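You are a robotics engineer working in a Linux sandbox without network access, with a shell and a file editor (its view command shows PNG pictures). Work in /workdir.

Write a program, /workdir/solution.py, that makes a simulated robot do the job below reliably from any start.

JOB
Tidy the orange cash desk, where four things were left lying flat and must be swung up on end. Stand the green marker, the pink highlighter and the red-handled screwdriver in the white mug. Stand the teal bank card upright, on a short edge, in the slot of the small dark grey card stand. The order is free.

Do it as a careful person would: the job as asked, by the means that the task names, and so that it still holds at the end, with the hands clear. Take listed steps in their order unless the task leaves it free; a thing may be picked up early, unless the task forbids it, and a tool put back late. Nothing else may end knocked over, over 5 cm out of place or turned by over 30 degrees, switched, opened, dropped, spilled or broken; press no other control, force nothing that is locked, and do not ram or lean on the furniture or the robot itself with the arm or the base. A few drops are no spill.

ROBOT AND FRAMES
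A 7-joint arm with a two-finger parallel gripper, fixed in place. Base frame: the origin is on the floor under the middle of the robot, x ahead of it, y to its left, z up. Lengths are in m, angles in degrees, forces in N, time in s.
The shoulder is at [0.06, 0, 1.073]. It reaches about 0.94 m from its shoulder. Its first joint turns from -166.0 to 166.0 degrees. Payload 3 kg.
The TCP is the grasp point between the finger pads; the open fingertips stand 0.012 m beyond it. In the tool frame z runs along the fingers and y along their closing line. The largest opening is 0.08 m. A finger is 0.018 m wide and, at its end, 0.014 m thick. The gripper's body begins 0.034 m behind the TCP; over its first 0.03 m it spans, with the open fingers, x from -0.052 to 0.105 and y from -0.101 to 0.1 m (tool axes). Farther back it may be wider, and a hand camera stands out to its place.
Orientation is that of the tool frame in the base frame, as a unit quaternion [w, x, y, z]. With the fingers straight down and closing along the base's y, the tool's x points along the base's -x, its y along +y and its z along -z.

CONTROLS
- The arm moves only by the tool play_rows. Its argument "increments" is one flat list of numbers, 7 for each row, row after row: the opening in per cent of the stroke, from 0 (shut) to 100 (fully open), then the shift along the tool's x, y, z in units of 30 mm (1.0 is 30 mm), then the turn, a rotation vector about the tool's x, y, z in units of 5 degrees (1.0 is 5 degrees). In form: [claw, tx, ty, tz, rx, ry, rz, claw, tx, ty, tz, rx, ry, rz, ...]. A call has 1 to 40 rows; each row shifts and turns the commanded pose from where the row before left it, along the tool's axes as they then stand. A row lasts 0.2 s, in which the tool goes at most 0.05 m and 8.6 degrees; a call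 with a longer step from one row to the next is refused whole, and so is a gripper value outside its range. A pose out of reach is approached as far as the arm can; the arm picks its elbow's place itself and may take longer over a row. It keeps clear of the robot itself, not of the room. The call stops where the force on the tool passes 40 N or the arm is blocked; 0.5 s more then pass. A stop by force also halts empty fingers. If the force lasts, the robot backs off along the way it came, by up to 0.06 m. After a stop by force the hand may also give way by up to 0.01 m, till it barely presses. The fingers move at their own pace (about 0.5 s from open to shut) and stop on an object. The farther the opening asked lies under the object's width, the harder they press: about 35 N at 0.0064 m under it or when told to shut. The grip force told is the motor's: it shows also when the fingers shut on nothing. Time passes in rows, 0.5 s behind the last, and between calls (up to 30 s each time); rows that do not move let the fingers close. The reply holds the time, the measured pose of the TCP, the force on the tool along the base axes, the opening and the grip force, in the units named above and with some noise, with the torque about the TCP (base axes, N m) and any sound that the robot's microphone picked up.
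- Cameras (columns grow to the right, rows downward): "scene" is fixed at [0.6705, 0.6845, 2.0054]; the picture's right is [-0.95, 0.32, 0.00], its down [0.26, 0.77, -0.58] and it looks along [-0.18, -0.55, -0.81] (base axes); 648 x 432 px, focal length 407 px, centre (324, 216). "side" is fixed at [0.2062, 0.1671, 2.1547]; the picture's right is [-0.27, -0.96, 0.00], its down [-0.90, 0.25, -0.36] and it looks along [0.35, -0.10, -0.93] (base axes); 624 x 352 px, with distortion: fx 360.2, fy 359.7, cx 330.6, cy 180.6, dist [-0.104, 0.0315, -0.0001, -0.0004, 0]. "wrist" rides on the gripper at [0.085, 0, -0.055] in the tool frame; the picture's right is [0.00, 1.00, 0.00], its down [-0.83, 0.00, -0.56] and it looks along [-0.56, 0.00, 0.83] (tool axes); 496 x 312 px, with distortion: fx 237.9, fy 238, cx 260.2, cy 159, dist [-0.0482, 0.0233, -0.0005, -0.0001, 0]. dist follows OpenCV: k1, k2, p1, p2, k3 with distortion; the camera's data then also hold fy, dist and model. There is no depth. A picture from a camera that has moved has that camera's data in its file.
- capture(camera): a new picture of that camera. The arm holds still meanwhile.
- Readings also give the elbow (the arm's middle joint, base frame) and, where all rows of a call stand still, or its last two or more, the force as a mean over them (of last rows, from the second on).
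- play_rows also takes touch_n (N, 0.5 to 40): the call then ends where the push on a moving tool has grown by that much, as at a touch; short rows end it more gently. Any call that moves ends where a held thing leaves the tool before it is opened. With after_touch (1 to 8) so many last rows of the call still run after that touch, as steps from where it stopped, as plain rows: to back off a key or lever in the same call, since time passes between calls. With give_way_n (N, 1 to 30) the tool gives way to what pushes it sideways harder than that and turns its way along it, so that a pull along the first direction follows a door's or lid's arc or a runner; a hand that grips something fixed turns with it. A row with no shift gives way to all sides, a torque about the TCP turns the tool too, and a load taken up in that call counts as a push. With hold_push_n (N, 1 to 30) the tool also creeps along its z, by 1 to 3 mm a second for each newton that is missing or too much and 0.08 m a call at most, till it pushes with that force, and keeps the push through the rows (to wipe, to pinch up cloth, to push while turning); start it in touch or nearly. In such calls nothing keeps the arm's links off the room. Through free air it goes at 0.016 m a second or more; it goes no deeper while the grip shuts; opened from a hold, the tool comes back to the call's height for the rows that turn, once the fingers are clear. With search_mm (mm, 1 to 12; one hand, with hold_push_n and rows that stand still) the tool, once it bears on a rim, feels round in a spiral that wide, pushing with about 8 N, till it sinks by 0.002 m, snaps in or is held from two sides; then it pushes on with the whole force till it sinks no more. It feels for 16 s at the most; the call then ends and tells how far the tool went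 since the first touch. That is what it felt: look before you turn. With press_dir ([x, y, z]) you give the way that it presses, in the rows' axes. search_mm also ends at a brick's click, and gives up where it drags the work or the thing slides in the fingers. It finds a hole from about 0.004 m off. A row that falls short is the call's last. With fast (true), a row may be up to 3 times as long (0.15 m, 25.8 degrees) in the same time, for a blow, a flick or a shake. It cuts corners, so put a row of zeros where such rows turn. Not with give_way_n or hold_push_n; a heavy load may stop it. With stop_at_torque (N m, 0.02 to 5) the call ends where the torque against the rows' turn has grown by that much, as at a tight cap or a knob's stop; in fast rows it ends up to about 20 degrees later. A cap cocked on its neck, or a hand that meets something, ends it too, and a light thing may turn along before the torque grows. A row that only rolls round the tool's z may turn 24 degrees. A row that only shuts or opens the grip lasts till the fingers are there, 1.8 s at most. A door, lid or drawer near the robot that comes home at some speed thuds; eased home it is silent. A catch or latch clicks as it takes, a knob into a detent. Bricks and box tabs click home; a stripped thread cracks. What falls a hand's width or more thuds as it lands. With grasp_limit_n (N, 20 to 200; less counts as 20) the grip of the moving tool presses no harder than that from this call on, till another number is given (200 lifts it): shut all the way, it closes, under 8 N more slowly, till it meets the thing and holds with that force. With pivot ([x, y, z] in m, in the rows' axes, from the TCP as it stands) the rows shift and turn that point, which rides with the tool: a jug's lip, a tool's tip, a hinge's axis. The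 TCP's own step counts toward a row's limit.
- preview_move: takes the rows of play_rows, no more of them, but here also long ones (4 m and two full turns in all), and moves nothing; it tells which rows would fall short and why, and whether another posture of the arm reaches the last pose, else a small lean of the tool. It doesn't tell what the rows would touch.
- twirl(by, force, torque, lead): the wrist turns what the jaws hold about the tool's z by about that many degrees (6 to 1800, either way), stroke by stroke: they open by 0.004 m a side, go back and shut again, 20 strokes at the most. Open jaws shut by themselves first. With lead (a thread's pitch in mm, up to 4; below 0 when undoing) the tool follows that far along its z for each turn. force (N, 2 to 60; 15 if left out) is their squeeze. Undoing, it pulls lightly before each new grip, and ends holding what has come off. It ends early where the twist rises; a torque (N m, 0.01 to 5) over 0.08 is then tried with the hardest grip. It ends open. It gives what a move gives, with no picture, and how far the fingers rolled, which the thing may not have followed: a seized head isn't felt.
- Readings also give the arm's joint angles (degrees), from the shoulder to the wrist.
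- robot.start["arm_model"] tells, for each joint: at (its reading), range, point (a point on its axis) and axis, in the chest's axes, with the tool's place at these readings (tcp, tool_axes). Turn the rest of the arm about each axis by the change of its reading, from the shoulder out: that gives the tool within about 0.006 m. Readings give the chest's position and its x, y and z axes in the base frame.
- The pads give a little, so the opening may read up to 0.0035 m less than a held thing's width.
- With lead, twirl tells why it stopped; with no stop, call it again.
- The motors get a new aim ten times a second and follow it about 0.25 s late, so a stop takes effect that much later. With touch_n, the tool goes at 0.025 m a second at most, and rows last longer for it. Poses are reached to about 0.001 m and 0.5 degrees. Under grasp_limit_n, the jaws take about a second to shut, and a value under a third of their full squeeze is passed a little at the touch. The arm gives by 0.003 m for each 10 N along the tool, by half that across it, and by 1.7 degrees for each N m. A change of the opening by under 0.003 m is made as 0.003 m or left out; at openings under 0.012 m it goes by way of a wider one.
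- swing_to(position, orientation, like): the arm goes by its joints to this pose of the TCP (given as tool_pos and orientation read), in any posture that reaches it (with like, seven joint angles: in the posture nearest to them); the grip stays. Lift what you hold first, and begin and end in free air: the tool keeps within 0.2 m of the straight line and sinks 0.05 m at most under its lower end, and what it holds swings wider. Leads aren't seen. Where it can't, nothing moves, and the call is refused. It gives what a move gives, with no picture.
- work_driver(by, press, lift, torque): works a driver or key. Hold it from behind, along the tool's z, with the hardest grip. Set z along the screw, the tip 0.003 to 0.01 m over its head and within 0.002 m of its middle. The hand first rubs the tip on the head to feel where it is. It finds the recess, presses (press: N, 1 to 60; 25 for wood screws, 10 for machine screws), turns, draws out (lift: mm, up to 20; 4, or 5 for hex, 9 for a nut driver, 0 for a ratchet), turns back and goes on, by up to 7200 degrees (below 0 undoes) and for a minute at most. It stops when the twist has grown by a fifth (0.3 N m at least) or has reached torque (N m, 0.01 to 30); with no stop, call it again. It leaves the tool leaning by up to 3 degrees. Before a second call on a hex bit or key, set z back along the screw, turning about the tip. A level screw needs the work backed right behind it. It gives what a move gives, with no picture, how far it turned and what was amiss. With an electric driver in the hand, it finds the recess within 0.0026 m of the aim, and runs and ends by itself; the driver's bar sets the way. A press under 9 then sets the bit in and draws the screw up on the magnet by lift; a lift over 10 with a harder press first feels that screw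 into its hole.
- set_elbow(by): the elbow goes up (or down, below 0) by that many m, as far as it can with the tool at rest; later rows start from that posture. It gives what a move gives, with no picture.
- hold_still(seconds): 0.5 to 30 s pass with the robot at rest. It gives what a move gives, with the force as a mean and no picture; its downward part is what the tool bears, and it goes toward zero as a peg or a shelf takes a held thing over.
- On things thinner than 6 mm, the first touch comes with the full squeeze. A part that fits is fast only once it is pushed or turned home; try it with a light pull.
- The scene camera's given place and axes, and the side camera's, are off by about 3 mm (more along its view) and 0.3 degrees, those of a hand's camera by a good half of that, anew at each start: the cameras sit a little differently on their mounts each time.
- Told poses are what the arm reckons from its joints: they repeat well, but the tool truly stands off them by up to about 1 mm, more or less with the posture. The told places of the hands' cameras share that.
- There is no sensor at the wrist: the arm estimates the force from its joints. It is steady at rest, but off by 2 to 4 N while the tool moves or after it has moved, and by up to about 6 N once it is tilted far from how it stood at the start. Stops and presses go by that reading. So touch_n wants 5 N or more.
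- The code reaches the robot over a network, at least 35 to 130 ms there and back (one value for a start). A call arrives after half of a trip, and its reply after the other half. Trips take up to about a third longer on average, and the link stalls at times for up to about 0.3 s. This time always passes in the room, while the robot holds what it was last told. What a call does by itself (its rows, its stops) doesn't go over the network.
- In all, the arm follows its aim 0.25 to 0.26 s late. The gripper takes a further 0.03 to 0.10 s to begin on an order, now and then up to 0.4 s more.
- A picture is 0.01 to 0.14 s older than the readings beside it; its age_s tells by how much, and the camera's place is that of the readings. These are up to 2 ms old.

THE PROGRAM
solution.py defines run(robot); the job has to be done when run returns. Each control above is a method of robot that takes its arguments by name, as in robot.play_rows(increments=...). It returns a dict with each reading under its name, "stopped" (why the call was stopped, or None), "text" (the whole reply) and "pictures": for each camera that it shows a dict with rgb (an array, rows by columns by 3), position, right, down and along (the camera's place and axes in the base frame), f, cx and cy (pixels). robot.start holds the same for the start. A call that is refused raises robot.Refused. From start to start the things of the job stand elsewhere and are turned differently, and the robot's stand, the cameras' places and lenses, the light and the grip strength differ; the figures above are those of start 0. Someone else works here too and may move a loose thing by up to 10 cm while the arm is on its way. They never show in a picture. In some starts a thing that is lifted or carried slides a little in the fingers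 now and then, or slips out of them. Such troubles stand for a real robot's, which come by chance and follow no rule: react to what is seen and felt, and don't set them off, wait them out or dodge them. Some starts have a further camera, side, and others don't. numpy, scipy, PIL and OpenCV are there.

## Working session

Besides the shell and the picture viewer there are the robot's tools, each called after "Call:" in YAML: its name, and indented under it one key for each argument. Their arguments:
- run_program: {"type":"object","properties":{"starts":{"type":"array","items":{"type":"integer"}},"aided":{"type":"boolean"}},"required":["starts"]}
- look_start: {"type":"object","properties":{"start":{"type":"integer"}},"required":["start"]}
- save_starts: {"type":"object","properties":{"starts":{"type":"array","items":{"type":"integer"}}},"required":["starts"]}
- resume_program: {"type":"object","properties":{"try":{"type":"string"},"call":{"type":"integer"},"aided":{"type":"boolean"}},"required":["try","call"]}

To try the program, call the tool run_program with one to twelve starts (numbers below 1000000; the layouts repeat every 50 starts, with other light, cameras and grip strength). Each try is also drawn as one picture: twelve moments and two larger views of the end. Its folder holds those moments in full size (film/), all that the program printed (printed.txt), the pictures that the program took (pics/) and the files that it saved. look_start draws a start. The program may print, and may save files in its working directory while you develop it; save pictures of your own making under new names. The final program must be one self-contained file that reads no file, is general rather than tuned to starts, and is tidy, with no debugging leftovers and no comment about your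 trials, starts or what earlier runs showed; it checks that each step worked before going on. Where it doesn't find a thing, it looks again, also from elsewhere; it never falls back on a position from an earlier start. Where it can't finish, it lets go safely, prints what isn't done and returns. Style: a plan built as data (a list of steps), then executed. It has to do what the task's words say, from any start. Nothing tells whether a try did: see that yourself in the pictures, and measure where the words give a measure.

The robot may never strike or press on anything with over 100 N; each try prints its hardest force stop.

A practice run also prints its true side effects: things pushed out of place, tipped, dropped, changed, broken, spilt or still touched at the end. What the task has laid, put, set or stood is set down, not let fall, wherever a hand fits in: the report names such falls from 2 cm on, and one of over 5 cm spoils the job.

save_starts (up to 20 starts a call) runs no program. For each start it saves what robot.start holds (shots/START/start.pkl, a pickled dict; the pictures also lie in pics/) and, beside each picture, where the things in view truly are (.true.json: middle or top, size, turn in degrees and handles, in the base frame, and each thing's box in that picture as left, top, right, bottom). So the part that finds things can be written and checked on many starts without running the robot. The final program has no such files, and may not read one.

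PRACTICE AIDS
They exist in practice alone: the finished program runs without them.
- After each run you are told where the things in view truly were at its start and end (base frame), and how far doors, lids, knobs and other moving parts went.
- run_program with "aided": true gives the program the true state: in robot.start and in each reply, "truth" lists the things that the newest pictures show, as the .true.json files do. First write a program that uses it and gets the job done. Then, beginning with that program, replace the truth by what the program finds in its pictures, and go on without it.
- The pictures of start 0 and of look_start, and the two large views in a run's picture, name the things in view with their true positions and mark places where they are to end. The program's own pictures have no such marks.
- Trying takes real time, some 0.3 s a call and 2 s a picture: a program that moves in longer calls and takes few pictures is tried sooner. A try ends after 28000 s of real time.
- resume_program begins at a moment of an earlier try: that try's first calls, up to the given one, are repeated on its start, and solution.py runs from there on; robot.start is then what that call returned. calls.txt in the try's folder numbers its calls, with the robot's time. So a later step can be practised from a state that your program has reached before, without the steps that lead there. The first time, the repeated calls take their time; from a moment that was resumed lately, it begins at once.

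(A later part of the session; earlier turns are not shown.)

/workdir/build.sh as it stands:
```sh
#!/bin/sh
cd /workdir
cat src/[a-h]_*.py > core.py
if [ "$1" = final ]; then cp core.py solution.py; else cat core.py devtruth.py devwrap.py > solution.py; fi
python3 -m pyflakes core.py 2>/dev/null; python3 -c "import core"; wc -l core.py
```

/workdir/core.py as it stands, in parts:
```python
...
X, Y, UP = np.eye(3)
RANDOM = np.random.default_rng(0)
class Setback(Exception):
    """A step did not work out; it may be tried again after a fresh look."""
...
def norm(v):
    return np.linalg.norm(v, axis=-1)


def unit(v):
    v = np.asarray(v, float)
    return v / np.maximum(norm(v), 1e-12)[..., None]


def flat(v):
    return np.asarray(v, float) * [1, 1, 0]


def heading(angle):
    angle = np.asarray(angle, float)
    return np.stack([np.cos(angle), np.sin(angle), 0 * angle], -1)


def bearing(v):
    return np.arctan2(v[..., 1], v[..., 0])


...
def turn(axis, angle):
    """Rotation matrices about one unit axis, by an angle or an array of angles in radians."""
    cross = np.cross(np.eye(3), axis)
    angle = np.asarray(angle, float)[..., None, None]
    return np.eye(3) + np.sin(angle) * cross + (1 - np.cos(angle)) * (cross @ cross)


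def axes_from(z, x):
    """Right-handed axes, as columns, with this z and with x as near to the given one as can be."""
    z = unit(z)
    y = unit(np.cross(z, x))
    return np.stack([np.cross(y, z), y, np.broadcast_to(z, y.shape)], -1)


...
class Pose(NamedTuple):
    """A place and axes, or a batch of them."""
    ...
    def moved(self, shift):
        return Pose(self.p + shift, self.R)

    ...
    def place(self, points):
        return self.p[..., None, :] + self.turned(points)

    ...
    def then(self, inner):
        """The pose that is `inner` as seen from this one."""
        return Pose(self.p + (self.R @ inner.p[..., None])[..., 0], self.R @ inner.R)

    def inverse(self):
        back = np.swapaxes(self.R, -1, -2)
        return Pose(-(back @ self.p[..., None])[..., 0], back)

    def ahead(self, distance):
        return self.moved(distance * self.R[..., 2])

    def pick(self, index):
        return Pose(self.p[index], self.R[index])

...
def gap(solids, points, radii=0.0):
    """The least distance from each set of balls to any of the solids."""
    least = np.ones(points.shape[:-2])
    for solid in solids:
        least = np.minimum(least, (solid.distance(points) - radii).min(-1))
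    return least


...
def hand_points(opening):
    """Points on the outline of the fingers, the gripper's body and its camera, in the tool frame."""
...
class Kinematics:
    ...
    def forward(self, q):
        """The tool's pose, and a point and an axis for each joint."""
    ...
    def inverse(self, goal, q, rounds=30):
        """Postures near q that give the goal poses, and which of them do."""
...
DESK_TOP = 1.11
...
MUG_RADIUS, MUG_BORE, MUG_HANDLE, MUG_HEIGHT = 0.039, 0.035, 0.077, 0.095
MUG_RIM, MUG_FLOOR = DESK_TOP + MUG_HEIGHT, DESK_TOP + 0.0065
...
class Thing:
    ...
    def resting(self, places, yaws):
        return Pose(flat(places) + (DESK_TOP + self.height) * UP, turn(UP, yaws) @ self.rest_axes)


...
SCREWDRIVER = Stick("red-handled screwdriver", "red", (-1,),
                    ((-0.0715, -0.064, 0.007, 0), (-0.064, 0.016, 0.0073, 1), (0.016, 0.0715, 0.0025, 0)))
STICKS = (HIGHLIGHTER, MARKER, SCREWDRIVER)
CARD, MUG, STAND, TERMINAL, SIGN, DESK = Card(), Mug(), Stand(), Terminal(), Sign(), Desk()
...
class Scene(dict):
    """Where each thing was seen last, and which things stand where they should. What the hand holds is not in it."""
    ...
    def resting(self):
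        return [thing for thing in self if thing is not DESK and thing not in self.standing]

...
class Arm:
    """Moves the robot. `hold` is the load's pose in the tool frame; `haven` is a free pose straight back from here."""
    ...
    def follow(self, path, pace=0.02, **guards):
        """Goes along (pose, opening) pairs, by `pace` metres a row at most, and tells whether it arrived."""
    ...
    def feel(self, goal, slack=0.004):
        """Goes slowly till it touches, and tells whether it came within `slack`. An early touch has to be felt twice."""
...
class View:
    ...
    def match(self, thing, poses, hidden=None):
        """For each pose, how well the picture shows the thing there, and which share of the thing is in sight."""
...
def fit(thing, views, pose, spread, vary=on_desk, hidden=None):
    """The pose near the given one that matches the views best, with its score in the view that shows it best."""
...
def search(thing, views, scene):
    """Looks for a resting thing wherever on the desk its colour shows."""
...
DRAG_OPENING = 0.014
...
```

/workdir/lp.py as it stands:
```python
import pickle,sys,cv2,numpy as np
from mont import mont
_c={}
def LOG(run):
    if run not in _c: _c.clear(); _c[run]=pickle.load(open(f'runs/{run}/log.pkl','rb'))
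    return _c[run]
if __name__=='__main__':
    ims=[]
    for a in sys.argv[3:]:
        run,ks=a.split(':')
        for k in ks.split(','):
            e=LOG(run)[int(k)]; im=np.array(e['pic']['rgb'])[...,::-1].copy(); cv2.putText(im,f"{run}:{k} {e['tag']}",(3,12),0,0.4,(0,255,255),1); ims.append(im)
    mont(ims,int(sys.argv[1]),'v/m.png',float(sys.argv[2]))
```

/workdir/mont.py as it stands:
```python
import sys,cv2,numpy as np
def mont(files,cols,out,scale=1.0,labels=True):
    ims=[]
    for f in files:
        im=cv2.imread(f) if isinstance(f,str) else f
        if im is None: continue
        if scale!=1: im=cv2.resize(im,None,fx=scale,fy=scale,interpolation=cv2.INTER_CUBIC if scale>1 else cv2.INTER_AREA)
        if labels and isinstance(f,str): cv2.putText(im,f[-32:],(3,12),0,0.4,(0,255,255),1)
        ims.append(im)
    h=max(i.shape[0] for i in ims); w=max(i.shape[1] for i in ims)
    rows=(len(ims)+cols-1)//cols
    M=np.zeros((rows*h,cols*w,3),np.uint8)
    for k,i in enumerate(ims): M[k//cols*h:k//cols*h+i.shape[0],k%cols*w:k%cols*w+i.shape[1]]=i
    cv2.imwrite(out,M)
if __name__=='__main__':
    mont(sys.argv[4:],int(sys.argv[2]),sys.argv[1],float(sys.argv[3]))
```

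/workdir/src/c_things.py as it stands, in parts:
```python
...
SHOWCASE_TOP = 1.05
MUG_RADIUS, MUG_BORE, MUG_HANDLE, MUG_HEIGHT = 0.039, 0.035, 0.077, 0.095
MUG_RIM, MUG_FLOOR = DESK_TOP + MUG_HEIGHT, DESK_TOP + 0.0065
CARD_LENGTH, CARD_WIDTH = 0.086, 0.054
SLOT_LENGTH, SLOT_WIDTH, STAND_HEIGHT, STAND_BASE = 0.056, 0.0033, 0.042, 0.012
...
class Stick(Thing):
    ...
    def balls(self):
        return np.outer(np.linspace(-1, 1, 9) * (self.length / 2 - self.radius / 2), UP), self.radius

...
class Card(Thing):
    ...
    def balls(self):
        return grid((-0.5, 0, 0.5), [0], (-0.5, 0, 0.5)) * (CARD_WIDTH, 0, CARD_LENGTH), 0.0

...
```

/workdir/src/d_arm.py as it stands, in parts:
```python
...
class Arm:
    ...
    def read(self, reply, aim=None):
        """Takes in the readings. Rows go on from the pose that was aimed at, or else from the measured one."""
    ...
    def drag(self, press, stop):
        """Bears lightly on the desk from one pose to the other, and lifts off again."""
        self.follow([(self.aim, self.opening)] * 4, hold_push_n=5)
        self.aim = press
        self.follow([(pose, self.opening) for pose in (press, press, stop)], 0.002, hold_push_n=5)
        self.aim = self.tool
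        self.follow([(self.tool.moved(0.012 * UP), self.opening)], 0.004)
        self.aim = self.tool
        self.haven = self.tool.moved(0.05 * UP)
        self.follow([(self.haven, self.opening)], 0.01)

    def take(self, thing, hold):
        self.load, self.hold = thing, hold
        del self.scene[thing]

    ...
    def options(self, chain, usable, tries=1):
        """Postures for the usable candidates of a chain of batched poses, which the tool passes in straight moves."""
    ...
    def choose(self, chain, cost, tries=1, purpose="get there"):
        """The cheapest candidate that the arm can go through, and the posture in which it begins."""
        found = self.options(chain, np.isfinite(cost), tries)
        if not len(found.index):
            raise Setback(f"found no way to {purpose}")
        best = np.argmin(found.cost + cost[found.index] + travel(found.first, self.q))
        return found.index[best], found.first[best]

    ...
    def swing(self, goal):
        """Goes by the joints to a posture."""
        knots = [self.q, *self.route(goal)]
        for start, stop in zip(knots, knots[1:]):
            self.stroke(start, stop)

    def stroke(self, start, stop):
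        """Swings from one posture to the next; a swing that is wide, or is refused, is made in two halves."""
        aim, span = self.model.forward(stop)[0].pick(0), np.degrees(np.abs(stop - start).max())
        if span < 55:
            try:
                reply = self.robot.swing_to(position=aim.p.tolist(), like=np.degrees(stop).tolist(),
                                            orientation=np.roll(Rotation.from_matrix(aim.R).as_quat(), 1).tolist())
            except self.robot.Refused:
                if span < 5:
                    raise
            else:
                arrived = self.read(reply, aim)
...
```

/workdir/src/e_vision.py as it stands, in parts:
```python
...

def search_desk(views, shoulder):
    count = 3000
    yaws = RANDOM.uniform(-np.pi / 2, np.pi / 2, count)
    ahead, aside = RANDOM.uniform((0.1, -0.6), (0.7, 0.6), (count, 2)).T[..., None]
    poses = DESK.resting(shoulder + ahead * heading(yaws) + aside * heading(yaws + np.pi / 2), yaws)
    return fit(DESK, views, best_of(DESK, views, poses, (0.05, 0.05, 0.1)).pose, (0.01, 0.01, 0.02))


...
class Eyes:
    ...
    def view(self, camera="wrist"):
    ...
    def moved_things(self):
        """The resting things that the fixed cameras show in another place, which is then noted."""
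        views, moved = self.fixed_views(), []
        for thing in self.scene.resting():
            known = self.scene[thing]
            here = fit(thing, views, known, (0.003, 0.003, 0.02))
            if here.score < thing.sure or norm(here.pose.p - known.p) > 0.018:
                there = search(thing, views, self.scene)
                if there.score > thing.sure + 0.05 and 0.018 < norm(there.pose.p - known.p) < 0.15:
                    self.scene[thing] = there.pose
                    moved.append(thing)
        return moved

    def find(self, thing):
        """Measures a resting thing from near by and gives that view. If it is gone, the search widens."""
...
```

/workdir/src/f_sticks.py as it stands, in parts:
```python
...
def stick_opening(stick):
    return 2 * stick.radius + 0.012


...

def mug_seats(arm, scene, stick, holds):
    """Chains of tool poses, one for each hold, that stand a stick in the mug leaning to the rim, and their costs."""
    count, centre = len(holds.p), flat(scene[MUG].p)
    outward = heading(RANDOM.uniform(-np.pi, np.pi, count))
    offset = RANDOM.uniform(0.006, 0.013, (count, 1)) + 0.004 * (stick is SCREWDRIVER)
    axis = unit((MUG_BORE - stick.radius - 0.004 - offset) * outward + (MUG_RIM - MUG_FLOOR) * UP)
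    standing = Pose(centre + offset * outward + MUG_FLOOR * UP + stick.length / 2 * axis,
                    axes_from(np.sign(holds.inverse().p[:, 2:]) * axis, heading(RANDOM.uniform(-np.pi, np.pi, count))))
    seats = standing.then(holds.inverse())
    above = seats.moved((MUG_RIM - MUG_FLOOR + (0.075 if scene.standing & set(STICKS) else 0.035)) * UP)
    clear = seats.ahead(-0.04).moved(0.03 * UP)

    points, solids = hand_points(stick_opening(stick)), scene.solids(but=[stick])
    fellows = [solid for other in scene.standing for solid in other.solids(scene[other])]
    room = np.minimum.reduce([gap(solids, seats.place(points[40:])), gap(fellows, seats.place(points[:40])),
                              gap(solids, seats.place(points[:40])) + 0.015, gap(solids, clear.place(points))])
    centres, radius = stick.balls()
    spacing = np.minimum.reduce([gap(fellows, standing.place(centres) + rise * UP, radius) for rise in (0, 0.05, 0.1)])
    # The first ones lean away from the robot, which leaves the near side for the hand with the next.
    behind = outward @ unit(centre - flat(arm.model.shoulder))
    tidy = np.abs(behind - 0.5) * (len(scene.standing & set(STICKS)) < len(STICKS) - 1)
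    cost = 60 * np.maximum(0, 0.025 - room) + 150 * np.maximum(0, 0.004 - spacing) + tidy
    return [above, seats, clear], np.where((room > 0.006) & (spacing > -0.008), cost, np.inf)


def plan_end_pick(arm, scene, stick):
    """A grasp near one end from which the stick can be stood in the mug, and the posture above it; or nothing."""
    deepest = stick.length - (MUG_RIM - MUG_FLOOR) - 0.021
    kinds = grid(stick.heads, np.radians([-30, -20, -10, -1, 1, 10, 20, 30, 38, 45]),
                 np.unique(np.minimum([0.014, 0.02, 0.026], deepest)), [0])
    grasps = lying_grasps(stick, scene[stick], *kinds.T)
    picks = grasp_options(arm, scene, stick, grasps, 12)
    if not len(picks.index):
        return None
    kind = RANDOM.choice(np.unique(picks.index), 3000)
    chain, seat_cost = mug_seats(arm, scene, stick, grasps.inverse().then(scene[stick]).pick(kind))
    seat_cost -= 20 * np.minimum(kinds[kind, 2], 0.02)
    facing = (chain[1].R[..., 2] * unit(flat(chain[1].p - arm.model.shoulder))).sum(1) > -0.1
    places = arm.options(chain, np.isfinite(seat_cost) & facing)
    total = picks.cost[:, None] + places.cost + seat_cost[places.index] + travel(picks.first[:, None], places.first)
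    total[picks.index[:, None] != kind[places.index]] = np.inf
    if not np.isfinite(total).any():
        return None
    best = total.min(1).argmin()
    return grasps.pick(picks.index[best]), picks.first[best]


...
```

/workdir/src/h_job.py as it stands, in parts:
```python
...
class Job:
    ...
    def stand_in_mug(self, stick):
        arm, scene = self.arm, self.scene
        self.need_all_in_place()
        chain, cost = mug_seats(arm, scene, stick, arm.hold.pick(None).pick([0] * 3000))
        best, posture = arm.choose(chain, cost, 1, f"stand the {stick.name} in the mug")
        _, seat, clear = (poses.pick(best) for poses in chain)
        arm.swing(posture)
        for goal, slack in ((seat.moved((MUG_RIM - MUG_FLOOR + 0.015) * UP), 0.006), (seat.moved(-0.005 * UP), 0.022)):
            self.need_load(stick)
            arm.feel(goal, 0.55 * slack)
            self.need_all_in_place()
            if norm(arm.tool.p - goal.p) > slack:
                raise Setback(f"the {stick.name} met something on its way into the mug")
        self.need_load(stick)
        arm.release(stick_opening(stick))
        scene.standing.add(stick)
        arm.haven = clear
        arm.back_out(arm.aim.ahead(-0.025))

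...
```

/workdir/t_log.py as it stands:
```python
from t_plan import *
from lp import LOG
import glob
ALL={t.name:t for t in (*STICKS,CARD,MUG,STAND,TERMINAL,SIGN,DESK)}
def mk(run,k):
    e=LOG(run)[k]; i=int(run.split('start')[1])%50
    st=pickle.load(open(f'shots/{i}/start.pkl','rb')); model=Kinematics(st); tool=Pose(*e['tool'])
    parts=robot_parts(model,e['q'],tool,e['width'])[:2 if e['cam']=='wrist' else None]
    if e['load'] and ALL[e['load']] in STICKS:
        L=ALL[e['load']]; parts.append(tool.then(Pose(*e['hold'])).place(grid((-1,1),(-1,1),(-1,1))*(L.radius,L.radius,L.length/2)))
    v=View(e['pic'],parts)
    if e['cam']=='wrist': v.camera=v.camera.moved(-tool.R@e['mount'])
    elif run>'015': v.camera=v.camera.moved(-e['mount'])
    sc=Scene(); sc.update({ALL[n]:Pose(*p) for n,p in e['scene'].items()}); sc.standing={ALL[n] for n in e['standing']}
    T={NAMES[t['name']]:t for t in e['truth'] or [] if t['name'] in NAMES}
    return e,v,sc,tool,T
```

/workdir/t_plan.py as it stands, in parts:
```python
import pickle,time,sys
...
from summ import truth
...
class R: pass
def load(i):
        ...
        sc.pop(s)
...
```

Call:
resume_program:
  try: "017_start16"
  call: 143

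```text
start 16: the program ran to its end; ended at 795 s after 114 calls; force stops 0; side effects: bank card is still touched; picture: runs/023_start16/film.png
truly, at the start (base frame, m): marker pen middle [0.513, 0.277, 1.119], turned 110.0 degrees; mug middle [0.805, 0.392, 1.157], turned -41.0 degrees; highlighter middle [0.814, 0.204, 1.118], turned -104.0 degrees; cross screwdriver middle [0.609, 0.145, 1.117], turned -90.0 degrees; bank card middle [0.437, 0.385, 1.11], turned -90.0 degrees; payment card stand first well top [0.5, -0.105, 1.122], turned -90.0 degrees; card terminal clear key middle [0.447, 0.071, 1.153], slid to -0.0 (shut 0.0, open 0.003); card terminal seven key middle [0.473, 0.071, 1.153], slid to -0.0 (shut 0.0, open 0.003); card terminal zero key middle [0.447, 0.045, 1.153], slid to -0.0 (shut 0.0, open 0.003)
truly, at the end (base frame, m): marker pen middle [0.797, 0.382, 1.184], turned -84.0 degrees; mug middle [0.805, 0.392, 1.157], turned -41.0 degrees; highlighter middle [0.784, 0.424, 1.178], turned 135.0 degrees; cross screwdriver middle [0.77, 0.407, 1.186], turned 149.0 degrees; bank card middle [0.454, 0.429, 1.11], turned -91.0 degrees; payment card stand first well top [0.5, -0.105, 1.122], turned -90.0 degrees; camera box middle [0.271, 0.503, 0.865], turned 1.0 degrees; card terminal clear key middle [0.447, 0.071, 1.153], slid to -0.0 (shut 0.0, open 0.003); card terminal seven key middle [0.473, 0.071, 1.153], slid to -0.0 (shut 0.0, open 0.003); card terminal four key middle [0.499, 0.071, 1.153], slid to -0.0 (shut 0.0, open 0.003); card terminal one key middle [0.525, 0.071, 1.153], slid to -0.0 (shut 0.0, open 0.003); card terminal zero key middle [0.447, 0.045, 1.153], slid to -0.0 (shut 0.0, open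 0.003); card terminal eight key middle [0.473, 0.045, 1.153], slid to -0.0 (shut 0.0, open 0.003); card terminal five key middle [0.499, 0.045, 1.153], slid to -0.0 (shut 0.0, open 0.003); card terminal two key middle [0.525, 0.045, 1.153], slid to -0.0 (shut 0.0, open 0.003); card terminal middle [0.53, 0.045, 1.141], turned -90.0 degrees
truly, parts that move: card terminal clear key slides from 0 (shut) to 3 (open) mm: -0 at the start, -0 to -0 on the way, -0 at the end; card terminal seven key slides from 0 (shut) to 3 (open) mm: -0 at the start, -0 to -0 on the way, -0 at the end; card terminal zero key slides from 0 (shut) to 3 (open) mm: -0 at the start, -0 to -0 on the way, -0 at the end; card terminal four key slides from 0 (shut) to 3 (open) mm: -0 at the start, -0 to -0 on the way, -0 at the end; card terminal one key slides from 0 (shut) to 3 (open) mm: -0 at the start, -0 to -0 on the way, -0 at the end; card terminal eight key slides from 0 (shut) to 3 (open) mm: -0 at the start, -0 to -0 on the way, -0 at the end; card terminal five key slides from 0 (shut) to 3 (open) mm: -0 at the start, -0 to -0 on the way, -0 at the end; card terminal two key slides from 0 (shut) to 3 (open) mm: -0 at the start, -0 to -0 on the way, -0 at the end
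2 5 stops 0 dist 1.03 [0.4416 0.4195 1.1238]
12 5 stops 0 dist 1.06 [0.4423 0.4197 1.125 ]
2 3 stops 0 dist 1.08 [0.4408 0.4204 1.1237]
-10 5 stops 0 dist 1.06 [0.4407 0.42   1.1247]
2 5 stops 0 dist 1.06 [0.4408 0.4196 1.1239]
12 5 stops 0 dist 1.06 [0.4411 0.4198 1.1252]
```

```bash
cd /workdir && cat > e7.py <<'EOF'


def run(robot):
    np.set_printoptions(suppress=True,precision=4)
    arm=Arm(robot,Scene()); arm.opening=DRAG_OPENING
    R0=axes_from(-UP,arm.tool.R[:,0]); x0,y0=arm.tool.p[:2]
    for tilt,push in ((-2,5),(-12,5),(-2,3),(10,5),(-2,5),(-12,5)):
        R=R0@turn(Y,-np.radians(tilt)); n=[]; dist=0
        arm.aim=arm.tool; up=Pose(flat(arm.tool.p)+1.132*UP,R)
        arm.follow([(arm.tool.moved(0.008*UP),arm.opening),(up,arm.opening)],0.004); arm.feel(up.moved(-0.007*UP))
        for i in range(20):
            if i==0 or arm.stopped: arm.follow([(arm.aim,arm.opening)]*4,hold_push_n=push)
            arm.aim=a=Pose(arm.tool.p,R); g=np.array([x0,y0,a.p[2]])+(a.p[0]>x0-0.02)*np.array([-0.04,-0.025,0])
            arm.follow([(Pose(g,R),arm.opening)],0.003,hold_push_n=push); dist+=norm(arm.tool.p-a.p)
            if arm.stopped: n.append((i,float(arm.tool.p[0])))
        print(tilt,push,'stops',n,'dist',round(dist,2),arm.tool.p,arm.tool.R[2,0])
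EOF
cat core.py e7.py > solution.py
```

```text
(no output)
```

Call:
resume_program:
  try: "017_start16"
  call: 143

```text
start 16: the program ran to its end; ended at 750 s after 140 calls; force stops 2, the hardest at 40 N; side effects: bank card is still touched; picture: runs/024_start16/film.png
truly, at the start (base frame, m): marker pen middle [0.513, 0.277, 1.119], turned 110.0 degrees; mug middle [0.805, 0.392, 1.157], turned -41.0 degrees; highlighter middle [0.814, 0.204, 1.118], turned -104.0 degrees; cross screwdriver middle [0.609, 0.145, 1.117], turned -90.0 degrees; bank card middle [0.437, 0.385, 1.11], turned -90.0 degrees; payment card stand first well top [0.5, -0.105, 1.122], turned -90.0 degrees; card terminal clear key middle [0.447, 0.071, 1.153], slid to -0.0 (shut 0.0, open 0.003); card terminal seven key middle [0.473, 0.071, 1.153], slid to -0.0 (shut 0.0, open 0.003); card terminal zero key middle [0.447, 0.045, 1.153], slid to -0.0 (shut 0.0, open 0.003)
truly, at the end (base frame, m): marker pen middle [0.797, 0.382, 1.184], turned -84.0 degrees; mug middle [0.805, 0.392, 1.157], turned -41.0 degrees; highlighter middle [0.784, 0.424, 1.178], turned 135.0 degrees; cross screwdriver middle [0.77, 0.407, 1.186], turned 149.0 degrees; bank card middle [0.4, 0.356, 1.11], turned -89.0 degrees; payment card stand first well top [0.5, -0.105, 1.122], turned -90.0 degrees; card terminal clear key middle [0.447, 0.071, 1.153], slid to -0.0 (shut 0.0, open 0.003); card terminal seven key middle [0.473, 0.071, 1.153], slid to -0.0 (shut 0.0, open 0.003); card terminal four key middle [0.499, 0.071, 1.153], slid to -0.0 (shut 0.0, open 0.003); card terminal one key middle [0.525, 0.071, 1.153], slid to -0.0 (shut 0.0, open 0.003); camera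 box middle [0.271, 0.503, 0.865], turned 1.0 degrees; card terminal zero key middle [0.447, 0.045, 1.153], slid to -0.0 (shut 0.0, open 0.003); card terminal eight key middle [0.473, 0.045, 1.153], slid to -0.0 (shut 0.0, open 0.003); card terminal five key middle [0.499, 0.045, 1.153], slid to -0.0 (shut 0.0, open 0.003); card terminal two key middle [0.525, 0.045, 1.153], slid to -0.0 (shut 0.0, open 0.003); card terminal middle [0.53, 0.045, 1.141], turned -90.0 degrees
truly, parts that move: card terminal clear key slides from 0 (shut) to 3 (open) mm: -0 at the start, -0 to -0 on the way, -0 at the end; card terminal seven key slides from 0 (shut) to 3 (open) mm: -0 at the start, -0 to -0 on the way, -0 at the end; card terminal zero key slides from 0 (shut) to 3 (open) mm: -0 at the start, -0 to -0 on the way, -0 at the end; card terminal four key slides from 0 (shut) to 3 (open) mm: -0 at the start, -0 to -0 on the way, -0 at the end; card terminal one key slides from 0 (shut) to 3 (open) mm: -0 at the start, -0 to -0 on the way, -0 at the end; card terminal eight key slides from 0 (shut) to 3 (open) mm: -0 at the start, -0 to -0 on the way, -0 at the end; card terminal five key slides from 0 (shut) to 3 (open) mm: -0 at the start, -0 to -0 on the way, -0 at the end; card terminal two key slides from 0 (shut) to 3 (open) mm: -0 at the start, -0 to -0 on the way, -0 at the end
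-2 5 stops [] dist 0.9 [0.4341 0.3869 1.1237] 0.030038422632969894
-12 5 stops [] dist 0.89 [0.433  0.3871 1.1251] 0.2119580385303682
-2 3 stops [] dist 0.92 [0.4348 0.3862 1.1239] 0.030442173469591827
10 5 stops [(12, 0.3972), (13, 0.3975)] dist 0.86 [0.397  0.361  1.1249] -0.16224010047015391
-2 5 stops [] dist 0.89 [0.396  0.3621 1.1238] 0.03978309218582102
-12 5 stops [] dist 0.89 [0.3966 0.3617 1.125 ] 0.21004396222431038
```

```bash
cd /workdir && grep -n -B3 -A3 "terminal was moved" runs/022_start17/out.txt | cut -c1-150; cat > t_mv.py <<'EOF'
from t_log import *
from mont import mont
ims=[]
for run,th in (('022_start17',TERMINAL),('022_start21',STAND)):
    L=LOG(run); last=None
    for k,e in enumerate(L):
        if th.name in e['scene']:
            p=e['scene'][th.name][0]
            if last is not None and norm(p-last)>0.015:
                print(run,k,last,p,bearing(e['scene'][th.name][1][:,0]))
                ks=[j for j in (k-2,k-1) if L[j]['cam']!='wrist']
                if not ks: continue
                vs=[mk(run,j)[1] for j in ks]; sc=mk(run,k-1)[2]
                here=fit(th,vs,sc[th],(0.003,0.003,0.02)); there=search(th,vs,sc)
                print(here.score,here.pose.p,[np.ravel(v.match(th,here.pose.pick(None))) for v in vs]); print(there.score,there.pose.p,[np.ravel(v.match(th,there.pose.pick(None))) for v in vs])
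                if len(ims)<4: ims+=[cv2.resize(np.array(L[j]['pic']['rgb'])[...,::-1],(640,400)) for j in ks]
            last=p
mont(ims,2,'v/m.png')
EOF
python3 t_mv.py; grep swing_to -B1 runs/022_start22/calls.txt | sed -n 60,100p | tr '\n' ';'
```

```text
14-101s cpu46 p24 set_down 
15-    [truly moved] pink highlighter [0.84, 0.125, 1.119] [0.534, 0.586, 1.119] set_down  24
16-    found pink highlighter [0.156 0.31  0.008] err [ 2 -8 -1]
17:pink highlighter, pick_up: the card terminal was moved
18-121s cpu52 p27 locate pink
19-    found white mug [ 0.262 -0.001  0.   ] err [0 1 0]
20-    found pink highlighter [0.154 0.315 0.008] err [ 0 -3 -1]
022_start17 18 [0.531 0.046 1.11 ] [ 0.504 -0.021  1.11 ] 1.5632895904161703
0.36377048 [0.533 0.042 1.11 ] [array([0.091, 0.158]), array([0.218, 0.443])]
0.5296353 [ 0.473 -0.021  1.11 ] [array([0.085, 0.397]), array([0.318, 0.453])]
022_start17 27 [ 0.504 -0.021  1.11 ] [0.531 0.043 1.11 ] 0.04756066575478114
0.17207205295562744 [ 0.5   -0.021  1.11 ] [array([0.172, 1.   ]), array([0.168, 1.   ])]
0.6305991411209106 [0.531 0.043 1.11 ] [array([0.631, 1.   ]), array([0.491, 1.   ])]
022_start21 105 [ 0.452 -0.157  1.11 ] [ 0.417 -0.142  1.11 ] -0.21536630565325798
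0.37328544 [ 0.438 -0.16   1.11 ] [array([0., 0.]), array([0.224, 0.5  ])]
0.40650004148483276 [0.589 0.327 1.11 ] [array([0.407, 1.   ]), array([0., 1.])]
022_start21 108 [ 0.417 -0.142  1.11 ] [ 0.449 -0.158  1.11 ] 1.5806247841916123
0.5621115 [ 0.419 -0.142  1.11 ] [array([0.337, 0.575])]
0.5609554 [ 0.418 -0.142  1.11 ] [array([0.337, 0.575])]
--;94 168.7 s capture;95 171.1 s swing_to;96 171.1 s capture;97 173.1 s swing_to;98 173.1 s capture;99 177.7 s swing_to;100 179.3 s swing_to;--;102 182.9 s play_rows;103 184.5 s swing_to;104 186.2 s swing_to;--;114 196.2 s capture;115 198.5 s swing_to;116 200.0 s swing_to;117 200.1 s capture;118 201.8 s swing_to;--;121 206.1 s capture;122 209.3 s swing_to;--;124 210.9 s play_rows;125 211.8 s swing_to;--;132 221.0 s play_rows;133 223.0 s swing_to;--;136 230.6 s play_rows;137 231.9 s swing_to;--;139 235.4 s play_rows;140 236.8 s swing_to;--;149 246.1 s capture;150 251.1 s swing_to;151 252.7 s swing_to;152 254.0 s swing_to;--;154 254.2 s capture;155 256.6 s swing_to;
```

View /workdir/v/m.png

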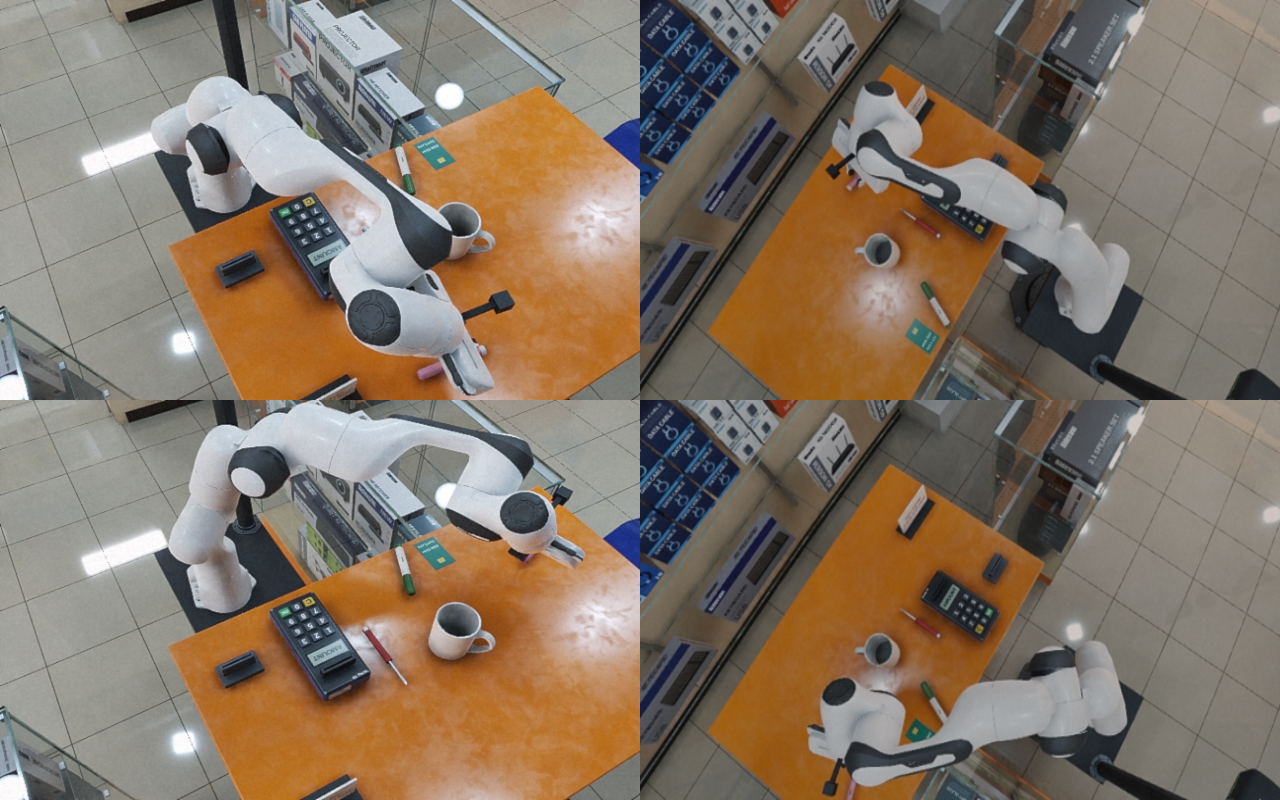

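```bash
cd /workdir && sed -n '/square_up teal/,/check_slot/p' runs/022_start22/out.txt | cut -c1-150; grep -h "    edge" runs/017*/out.txt runs/022*/out.txt | tr -s ' ' | tr '\n' ';'; python3 - <<'EOF'
p='/workdir/src/d_arm.py'; s=open(p).read()
s=s.replace("for pose in (press, press, stop)], 0.002, hold_push_n=5)","for pose in (press, press, stop)], 0.003, hold_push_n=5)")
s=s.replace('''        for start, stop in zip(knots, knots[1:]):
            self.stroke(start, stop)
''','''        for start, stop in zip(knots, knots[1:]):
            (self.carry if self.load else self.stroke)(start, stop)

    def carry(self, start, stop):
        """Takes the load slowly along the track of a swing, and brings the elbow back to that swing as it strays."""
        legs = 1 + int(np.abs(stop - start).max() / 0.45)
        for leg in np.linspace(start, stop, 2 * legs + 1)[1:].reshape(legs, 2, 7):
            tools = self.model.forward(leg)[0]
            arrived = self.follow([(tools.pick(0), self.opening), (tools.pick(1), self.opening)])
            if not self.load or "force" in (self.stopped or ""):
                raise Setback(f"the load did not get there ({self.stopped or 'the fingers are empty'})")
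            if not arrived or np.abs(self.q - leg[1]).max() > 0.08:
                self.stroke(self.q, leg[1])
''')
open(p,'w').write(s)

p='/workdir/src/e_vision.py'; s=open(p).read()
old=s[s.index("            known = self.scene[thing]\n"):s.index("        return moved\n")]
new='''            known = self.scene[thing]
            here = fit(thing, views, known, (0.003, 0.003, 0.02))
            if here.score > thing.sure and norm(here.pose.p - known.p) < 0.018:
                continue
            there = search(thing, views, self.scene)
            gain = evidence(thing, views, there.pose) - evidence(thing, views, known)
            if there.score > thing.sure + 0.05 and gain > 0.15 and 0.018 < norm(there.pose.p - known.p) < 0.15:
                self.scene[thing] = there.pose
                moved.append(thing)
'''
s=s.replace(old,new)
s=s.replace('''def search_desk(views, shoulder):''','''def evidence(thing, views, pose):
    """How far the views speak for the thing in this pose or, below zero, against it. What they hide counts nothing."""
    return sum(score[0] - thing.sure / 2 * seen[0] for score, seen in (view.match(thing, pose.pick(None)) for view in views))


def search_desk(views, shoulder):''')
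open(p,'w').write(s)

p='/workdir/src/f_sticks.py'; s=open(p).read()
old=s[s.index("    count, centre = len(holds.p)"):s.index("    above = seats.moved")]
new='''    count, centre, grips = len(holds.p), flat(scene[MUG].p), holds.inverse()
    radial = bearing(centre - arm.model.shoulder)
    outward = heading(RANDOM.uniform(-np.pi, np.pi, count))
    offset = RANDOM.uniform(0.006, 0.013, (count, 1)) + 0.004 * (stick is SCREWDRIVER)
    axis = unit((MUG_BORE - stick.radius - 0.004 - offset) * outward + (MUG_RIM - MUG_FLOOR) * UP)
    pointing = heading(radial + 1.7 * RANDOM.uniform(-1, 1, count) * RANDOM.random(count))
    standing = Pose(centre + offset * outward + MUG_FLOOR * UP + stick.length / 2 * axis,
                    axes_from(np.sign(grips.p[:, 2:]) * axis, pointing) @ axes_from(UP, grips.R[..., 2]).transpose(0, 2, 1))
    seats = standing.then(grips)
'''
s=s.replace(old,new)
s=s.replace("    behind = outward @ unit(centre - flat(arm.model.shoulder))\n    tidy = np.abs(behind - 0.5)","    tidy = np.abs(outward @ heading(radial) - 0.5)")
s=s.replace("""    facing = (chain[1].R[..., 2] * unit(flat(chain[1].p - arm.model.shoulder))).sum(1) > -0.1
    places = arm.options(chain, np.isfinite(seat_cost) & facing)
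""","""    places = arm.options(chain, np.isfinite(seat_cost))
""")
open(p,'w').write(s)
EOF
./build.sh; cat > t_far.py <<'EOF'
from t_plan import *
i=int(sys.argv[1])
for r in (0.86,0.89,0.91,0.93,0.95):
    arm,sc=load(i); d=unit(flat(sc[MUG].p-arm.model.shoulder)); sc[MUG]=Pose(flat(arm.model.shoulder)+r*d+DESK_TOP*UP,sc[MUG].R); out=[]
    for s in STICKS:
        sc[s]=s.resting(flat(arm.model.shoulder)+0.55*d,bearing(d))
        for o in STICKS:
            if o is not s and o not in sc.standing: sc.pop(o,None)
        t=time.time(); p=plan_end_pick(arm,sc,s)
        if not p: out.append('FAIL'); break
        arm.opening=0.0; arm.take(s,p[0].inverse().then(sc[s]))
        chain, cost = mug_seats(arm, sc, s, arm.hold.pick(None).pick([0] * 3000))
        n=[len(arm.options(c,np.isfinite(cost)).index) for c in (chain[:1],chain[1:2],chain)]
        try: best, posture = arm.choose(chain, cost, 1, 'seat')
        except Setback: out.append('NOSEAT'); break
        sc[s]=chain[1].pick(best).then(arm.hold); sc.standing.add(s); arm.load=None
        out.append('tilt %.0f n%s side %.1f %.0fs'%(np.degrees(np.arcsin(p[0].R[2,0])),n,unit(flat(sc[s].p-sc[MUG].p))@d,time.time()-t))
    print(r,' | '.join(out),flush=True)
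EOF
python3 t_far.py 2
```

```text
495s cpu233 p112 square_up teal
    touch [-0.4  0.4 14.3]
    [in hand off] [  0.  -0. -18.] 0.0011 pic 112
    edge 0.56 err [-1  1  0]
514s cpu234 p113 stand_in_slot teal
    [in hand off] [ 1. -1.  5.] 0.0011 pic 113
    slot 0.89 err [-1 -1  0]
    touch [ 0.1 -0.2  8.5]
    touch [-0.  -0.2  8.4]
teal bank card, stand_in_slot: the card did not go down the slot
532s cpu234 p114 square_up teal
    touch [0.4 0.  4.8]
    edge 0.51 err [0 0 0]
546s cpu235 p115 stand_in_slot teal
    slot 0.87 err [-1  0  0]
    touch [-0.3 -0.1  3.4]
561s cpu235 p116 check_slot teal
 edge 0.57 err [-1 0 1]; edge 0.3 err [ 0 -2 5]; edge 0.47 err [-1 0 0]; edge 0.61 err [0 1 0]; edge 0.28 err [ 0 -1 1]; edge 0.45 err [0 0 0]; edge 0.45 err [ 0 -1 1]; edge 0.29 err [ 0 -1 1]; edge 0.28 err [0 0 0]; edge 0.36 err [0 0 1]; edge 0.39 err [16 68 58]; edge 0.56 err [-1 1 0]; edge 0.51 err [0 0 0]; edge 0.33 err [0 1 0]; edge 0.7 err [ 0 -1 0]; edge 0.6 err [1 0 0]; edge 0.44 err [ 0 0 -1];1669 core.py
0.86 tilt 20 n[1684, 1892, 1300] side 0.5 5s | tilt 20 n[929, 1010, 684] side -0.1 4s | tilt -10 n[321, 345, 71] side -0.9 4s
0.89 tilt 20 n[991, 1326, 627] side -0.0 5s | tilt 20 n[418, 638, 220] side -0.6 4s | tilt 20 n[17, 35, 13] side -0.9 4s
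0.91 tilt 20 n[597, 674, 222] side -0.5 5s | FAIL
0.93 FAIL
0.95 FAIL
```

```bash
cd /workdir && python3 - <<'EOF'
p='/workdir/src/f_sticks.py'; s=open(p).read()
old=s[s.index("def mug_seats"):s.index("def plan_end_pick")]
new='''def mug_seats(arm, scene, stick, holds):
    """Chains of tool poses, one for each hold, that stand a stick in the mug leaning to the rim, and their costs."""
    count, centre, grips = len(holds.p), flat(scene[MUG].p), holds.inverse()
    fellows = [solid for other in STICKS if other in scene.standing for solid in other.solids(scene[other])]
    radial = bearing(centre - arm.model.shoulder)
    outward = heading(RANDOM.uniform(-np.pi, np.pi, count))
    slant = 0.026 * RANDOM.random((count, 1)) ** 2
    offset = (0.015 if stick is SCREWDRIVER else 0.011) - slant
    axis = unit((MUG_BORE - stick.radius - 0.004 - offset) * outward + MUG_DEPTH * UP)
    pointing = heading(radial + 1.7 * RANDOM.uniform(-1, 1, count) * RANDOM.random(count))
    axes = axes_from(np.sign(grips.p[:, 2:]) * axis, pointing) @ axes_from(UP, grips.R[..., 2]).transpose(0, 2, 1)
    seats = Pose(centre + offset * outward + MUG_FLOOR * UP + stick.length / 2 * axis, axes).then(grips)
    entry = seats.moved((MUG_DEPTH + 0.018) * UP + slant * outward)
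    above = entry.moved((0.06 if fellows else 0.02) * UP - 1.2 * slant * heading(radial))
    clear = seats.ahead(-0.04).moved(0.03 * UP)

    points, solids = hand_points(stick_opening(stick)), scene.solids(but=[stick])
    room = np.minimum.reduce([gap(solids, seats.place(points[40:])), gap(fellows, seats.place(points[:40])),
                              gap(solids, seats.place(points[:40])) + 0.015, gap(solids, clear.place(points))])
    centres, radius = stick.balls()
    track = np.linspace(entry.then(holds).place(centres), seats.then(holds).place(centres), 3)
    spacing = gap(fellows, track, radius).min(0)
    # The first ones lean away from the robot, which leaves the near side for the hand with the next.
    tidy = np.abs(outward @ heading(radial) - 0.5) * (len(fellows) < len(STICKS) - 1)
    cost = 60 * np.maximum(0, 0.025 - room) + 150 * np.maximum(0, 0.004 - spacing) + tidy + 25 * slant[:, 0]
    return [above, entry, seats, clear], np.where((room > 0.006) & (spacing > -0.008), cost, np.inf)


'''
s=s.replace(old,new); open(p,'w').write(s)
p='/workdir/src/c_things.py'; s=open(p).read()
s=s.replace("""MUG_RADIUS, MUG_BORE, MUG_HANDLE, MUG_HEIGHT = 0.039, 0.035, 0.077, 0.095
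MUG_RIM, MUG_FLOOR = DESK_TOP + MUG_HEIGHT, DESK_TOP + 0.0065
""","""MUG_RADIUS, MUG_BORE, MUG_HANDLE, MUG_HEIGHT, MUG_DEPTH = 0.039, 0.035, 0.077, 0.095, 0.0885
MUG_RIM, MUG_FLOOR = DESK_TOP + MUG_HEIGHT, DESK_TOP + MUG_HEIGHT - MUG_DEPTH
"""); open(p,'w').write(s)
p='/workdir/src/e_vision.py'; s=open(p).read()
s=s.replace("(MUG_RIM - MUG_FLOOR)","MUG_DEPTH"); open(p,'w').write(s)
p='/workdir/src/f_sticks.py'; s=open(p).read()
s=s.replace("(MUG_RIM - MUG_FLOOR)","MUG_DEPTH"); open(p,'w').write(s)
p='/workdir/src/h_job.py'; s=open(p).read()
s=s.replace("_, seat, clear = (poses","_, entry, seat, clear = (poses")
s=s.replace("((seat.moved((MUG_RIM - MUG_FLOOR + 0.015) * UP), 0.006), (seat.moved(-0.005 * UP), 0.022))","((entry, 0.006), (seat.moved(-0.005 * UP), 0.022))")
open(p,'w').write(s)
EOF
sed -i 's/chain\[1\].pick(best)/chain[2].pick(best)/; s/chain\[1:2\]/chain[1:2],chain[2:3]/' t_far.py t_mc3.py; ./build.sh; python3 t_far.py 2 > v/a.txt & python3 t_far.py 15; wait; cat v/a.txt
```

```text
1671 core.py
0.86 tilt 20 n[774, 771, 834, 524] side 0.4 5s | tilt 30 n[809, 926, 918, 745] side -0.3 5s | tilt 30 n[441, 469, 461, 411] side -0.9 4s
0.89 tilt 30 n[912, 925, 1128, 769] side -0.4 5s | tilt 20 n[120, 133, 146, 73] side -0.5 4s | tilt 30 n[69, 68, 77, 54] side -1.0 4s
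0.91 tilt 30 n[598, 620, 835, 453] side -0.6 5s | FAIL
0.93 tilt 30 n[321, 264, 493, 125] side -1.0 6s | FAIL
0.95 tilt 38 n[105, 37, 54, 17] side -1.0 6s | FAIL
0.86 tilt 20 n[1528, 1518, 1713, 1045] side 0.5 7s | tilt 20 n[935, 1005, 867, 628] side -0.2 6s | tilt -20 n[352, 404, 421, 260] side -1.0 5s
0.89 tilt 20 n[988, 947, 1096, 582] side 0.1 6s | tilt 20 n[439, 523, 394, 193] side -0.6 4s | tilt -10 n[77, 93, 72, 46] side -1.0 4s
0.91 tilt 30 n[631, 628, 826, 478] side -0.7 6s | tilt 20 n[16, 18, 53, 9] side -0.4 3s | FAIL
0.93 tilt 30 n[328, 262, 365, 116] side -1.0 6s | FAIL
0.95 tilt 38 n[97, 28, 45, 8] side -1.0 8s | FAIL
```

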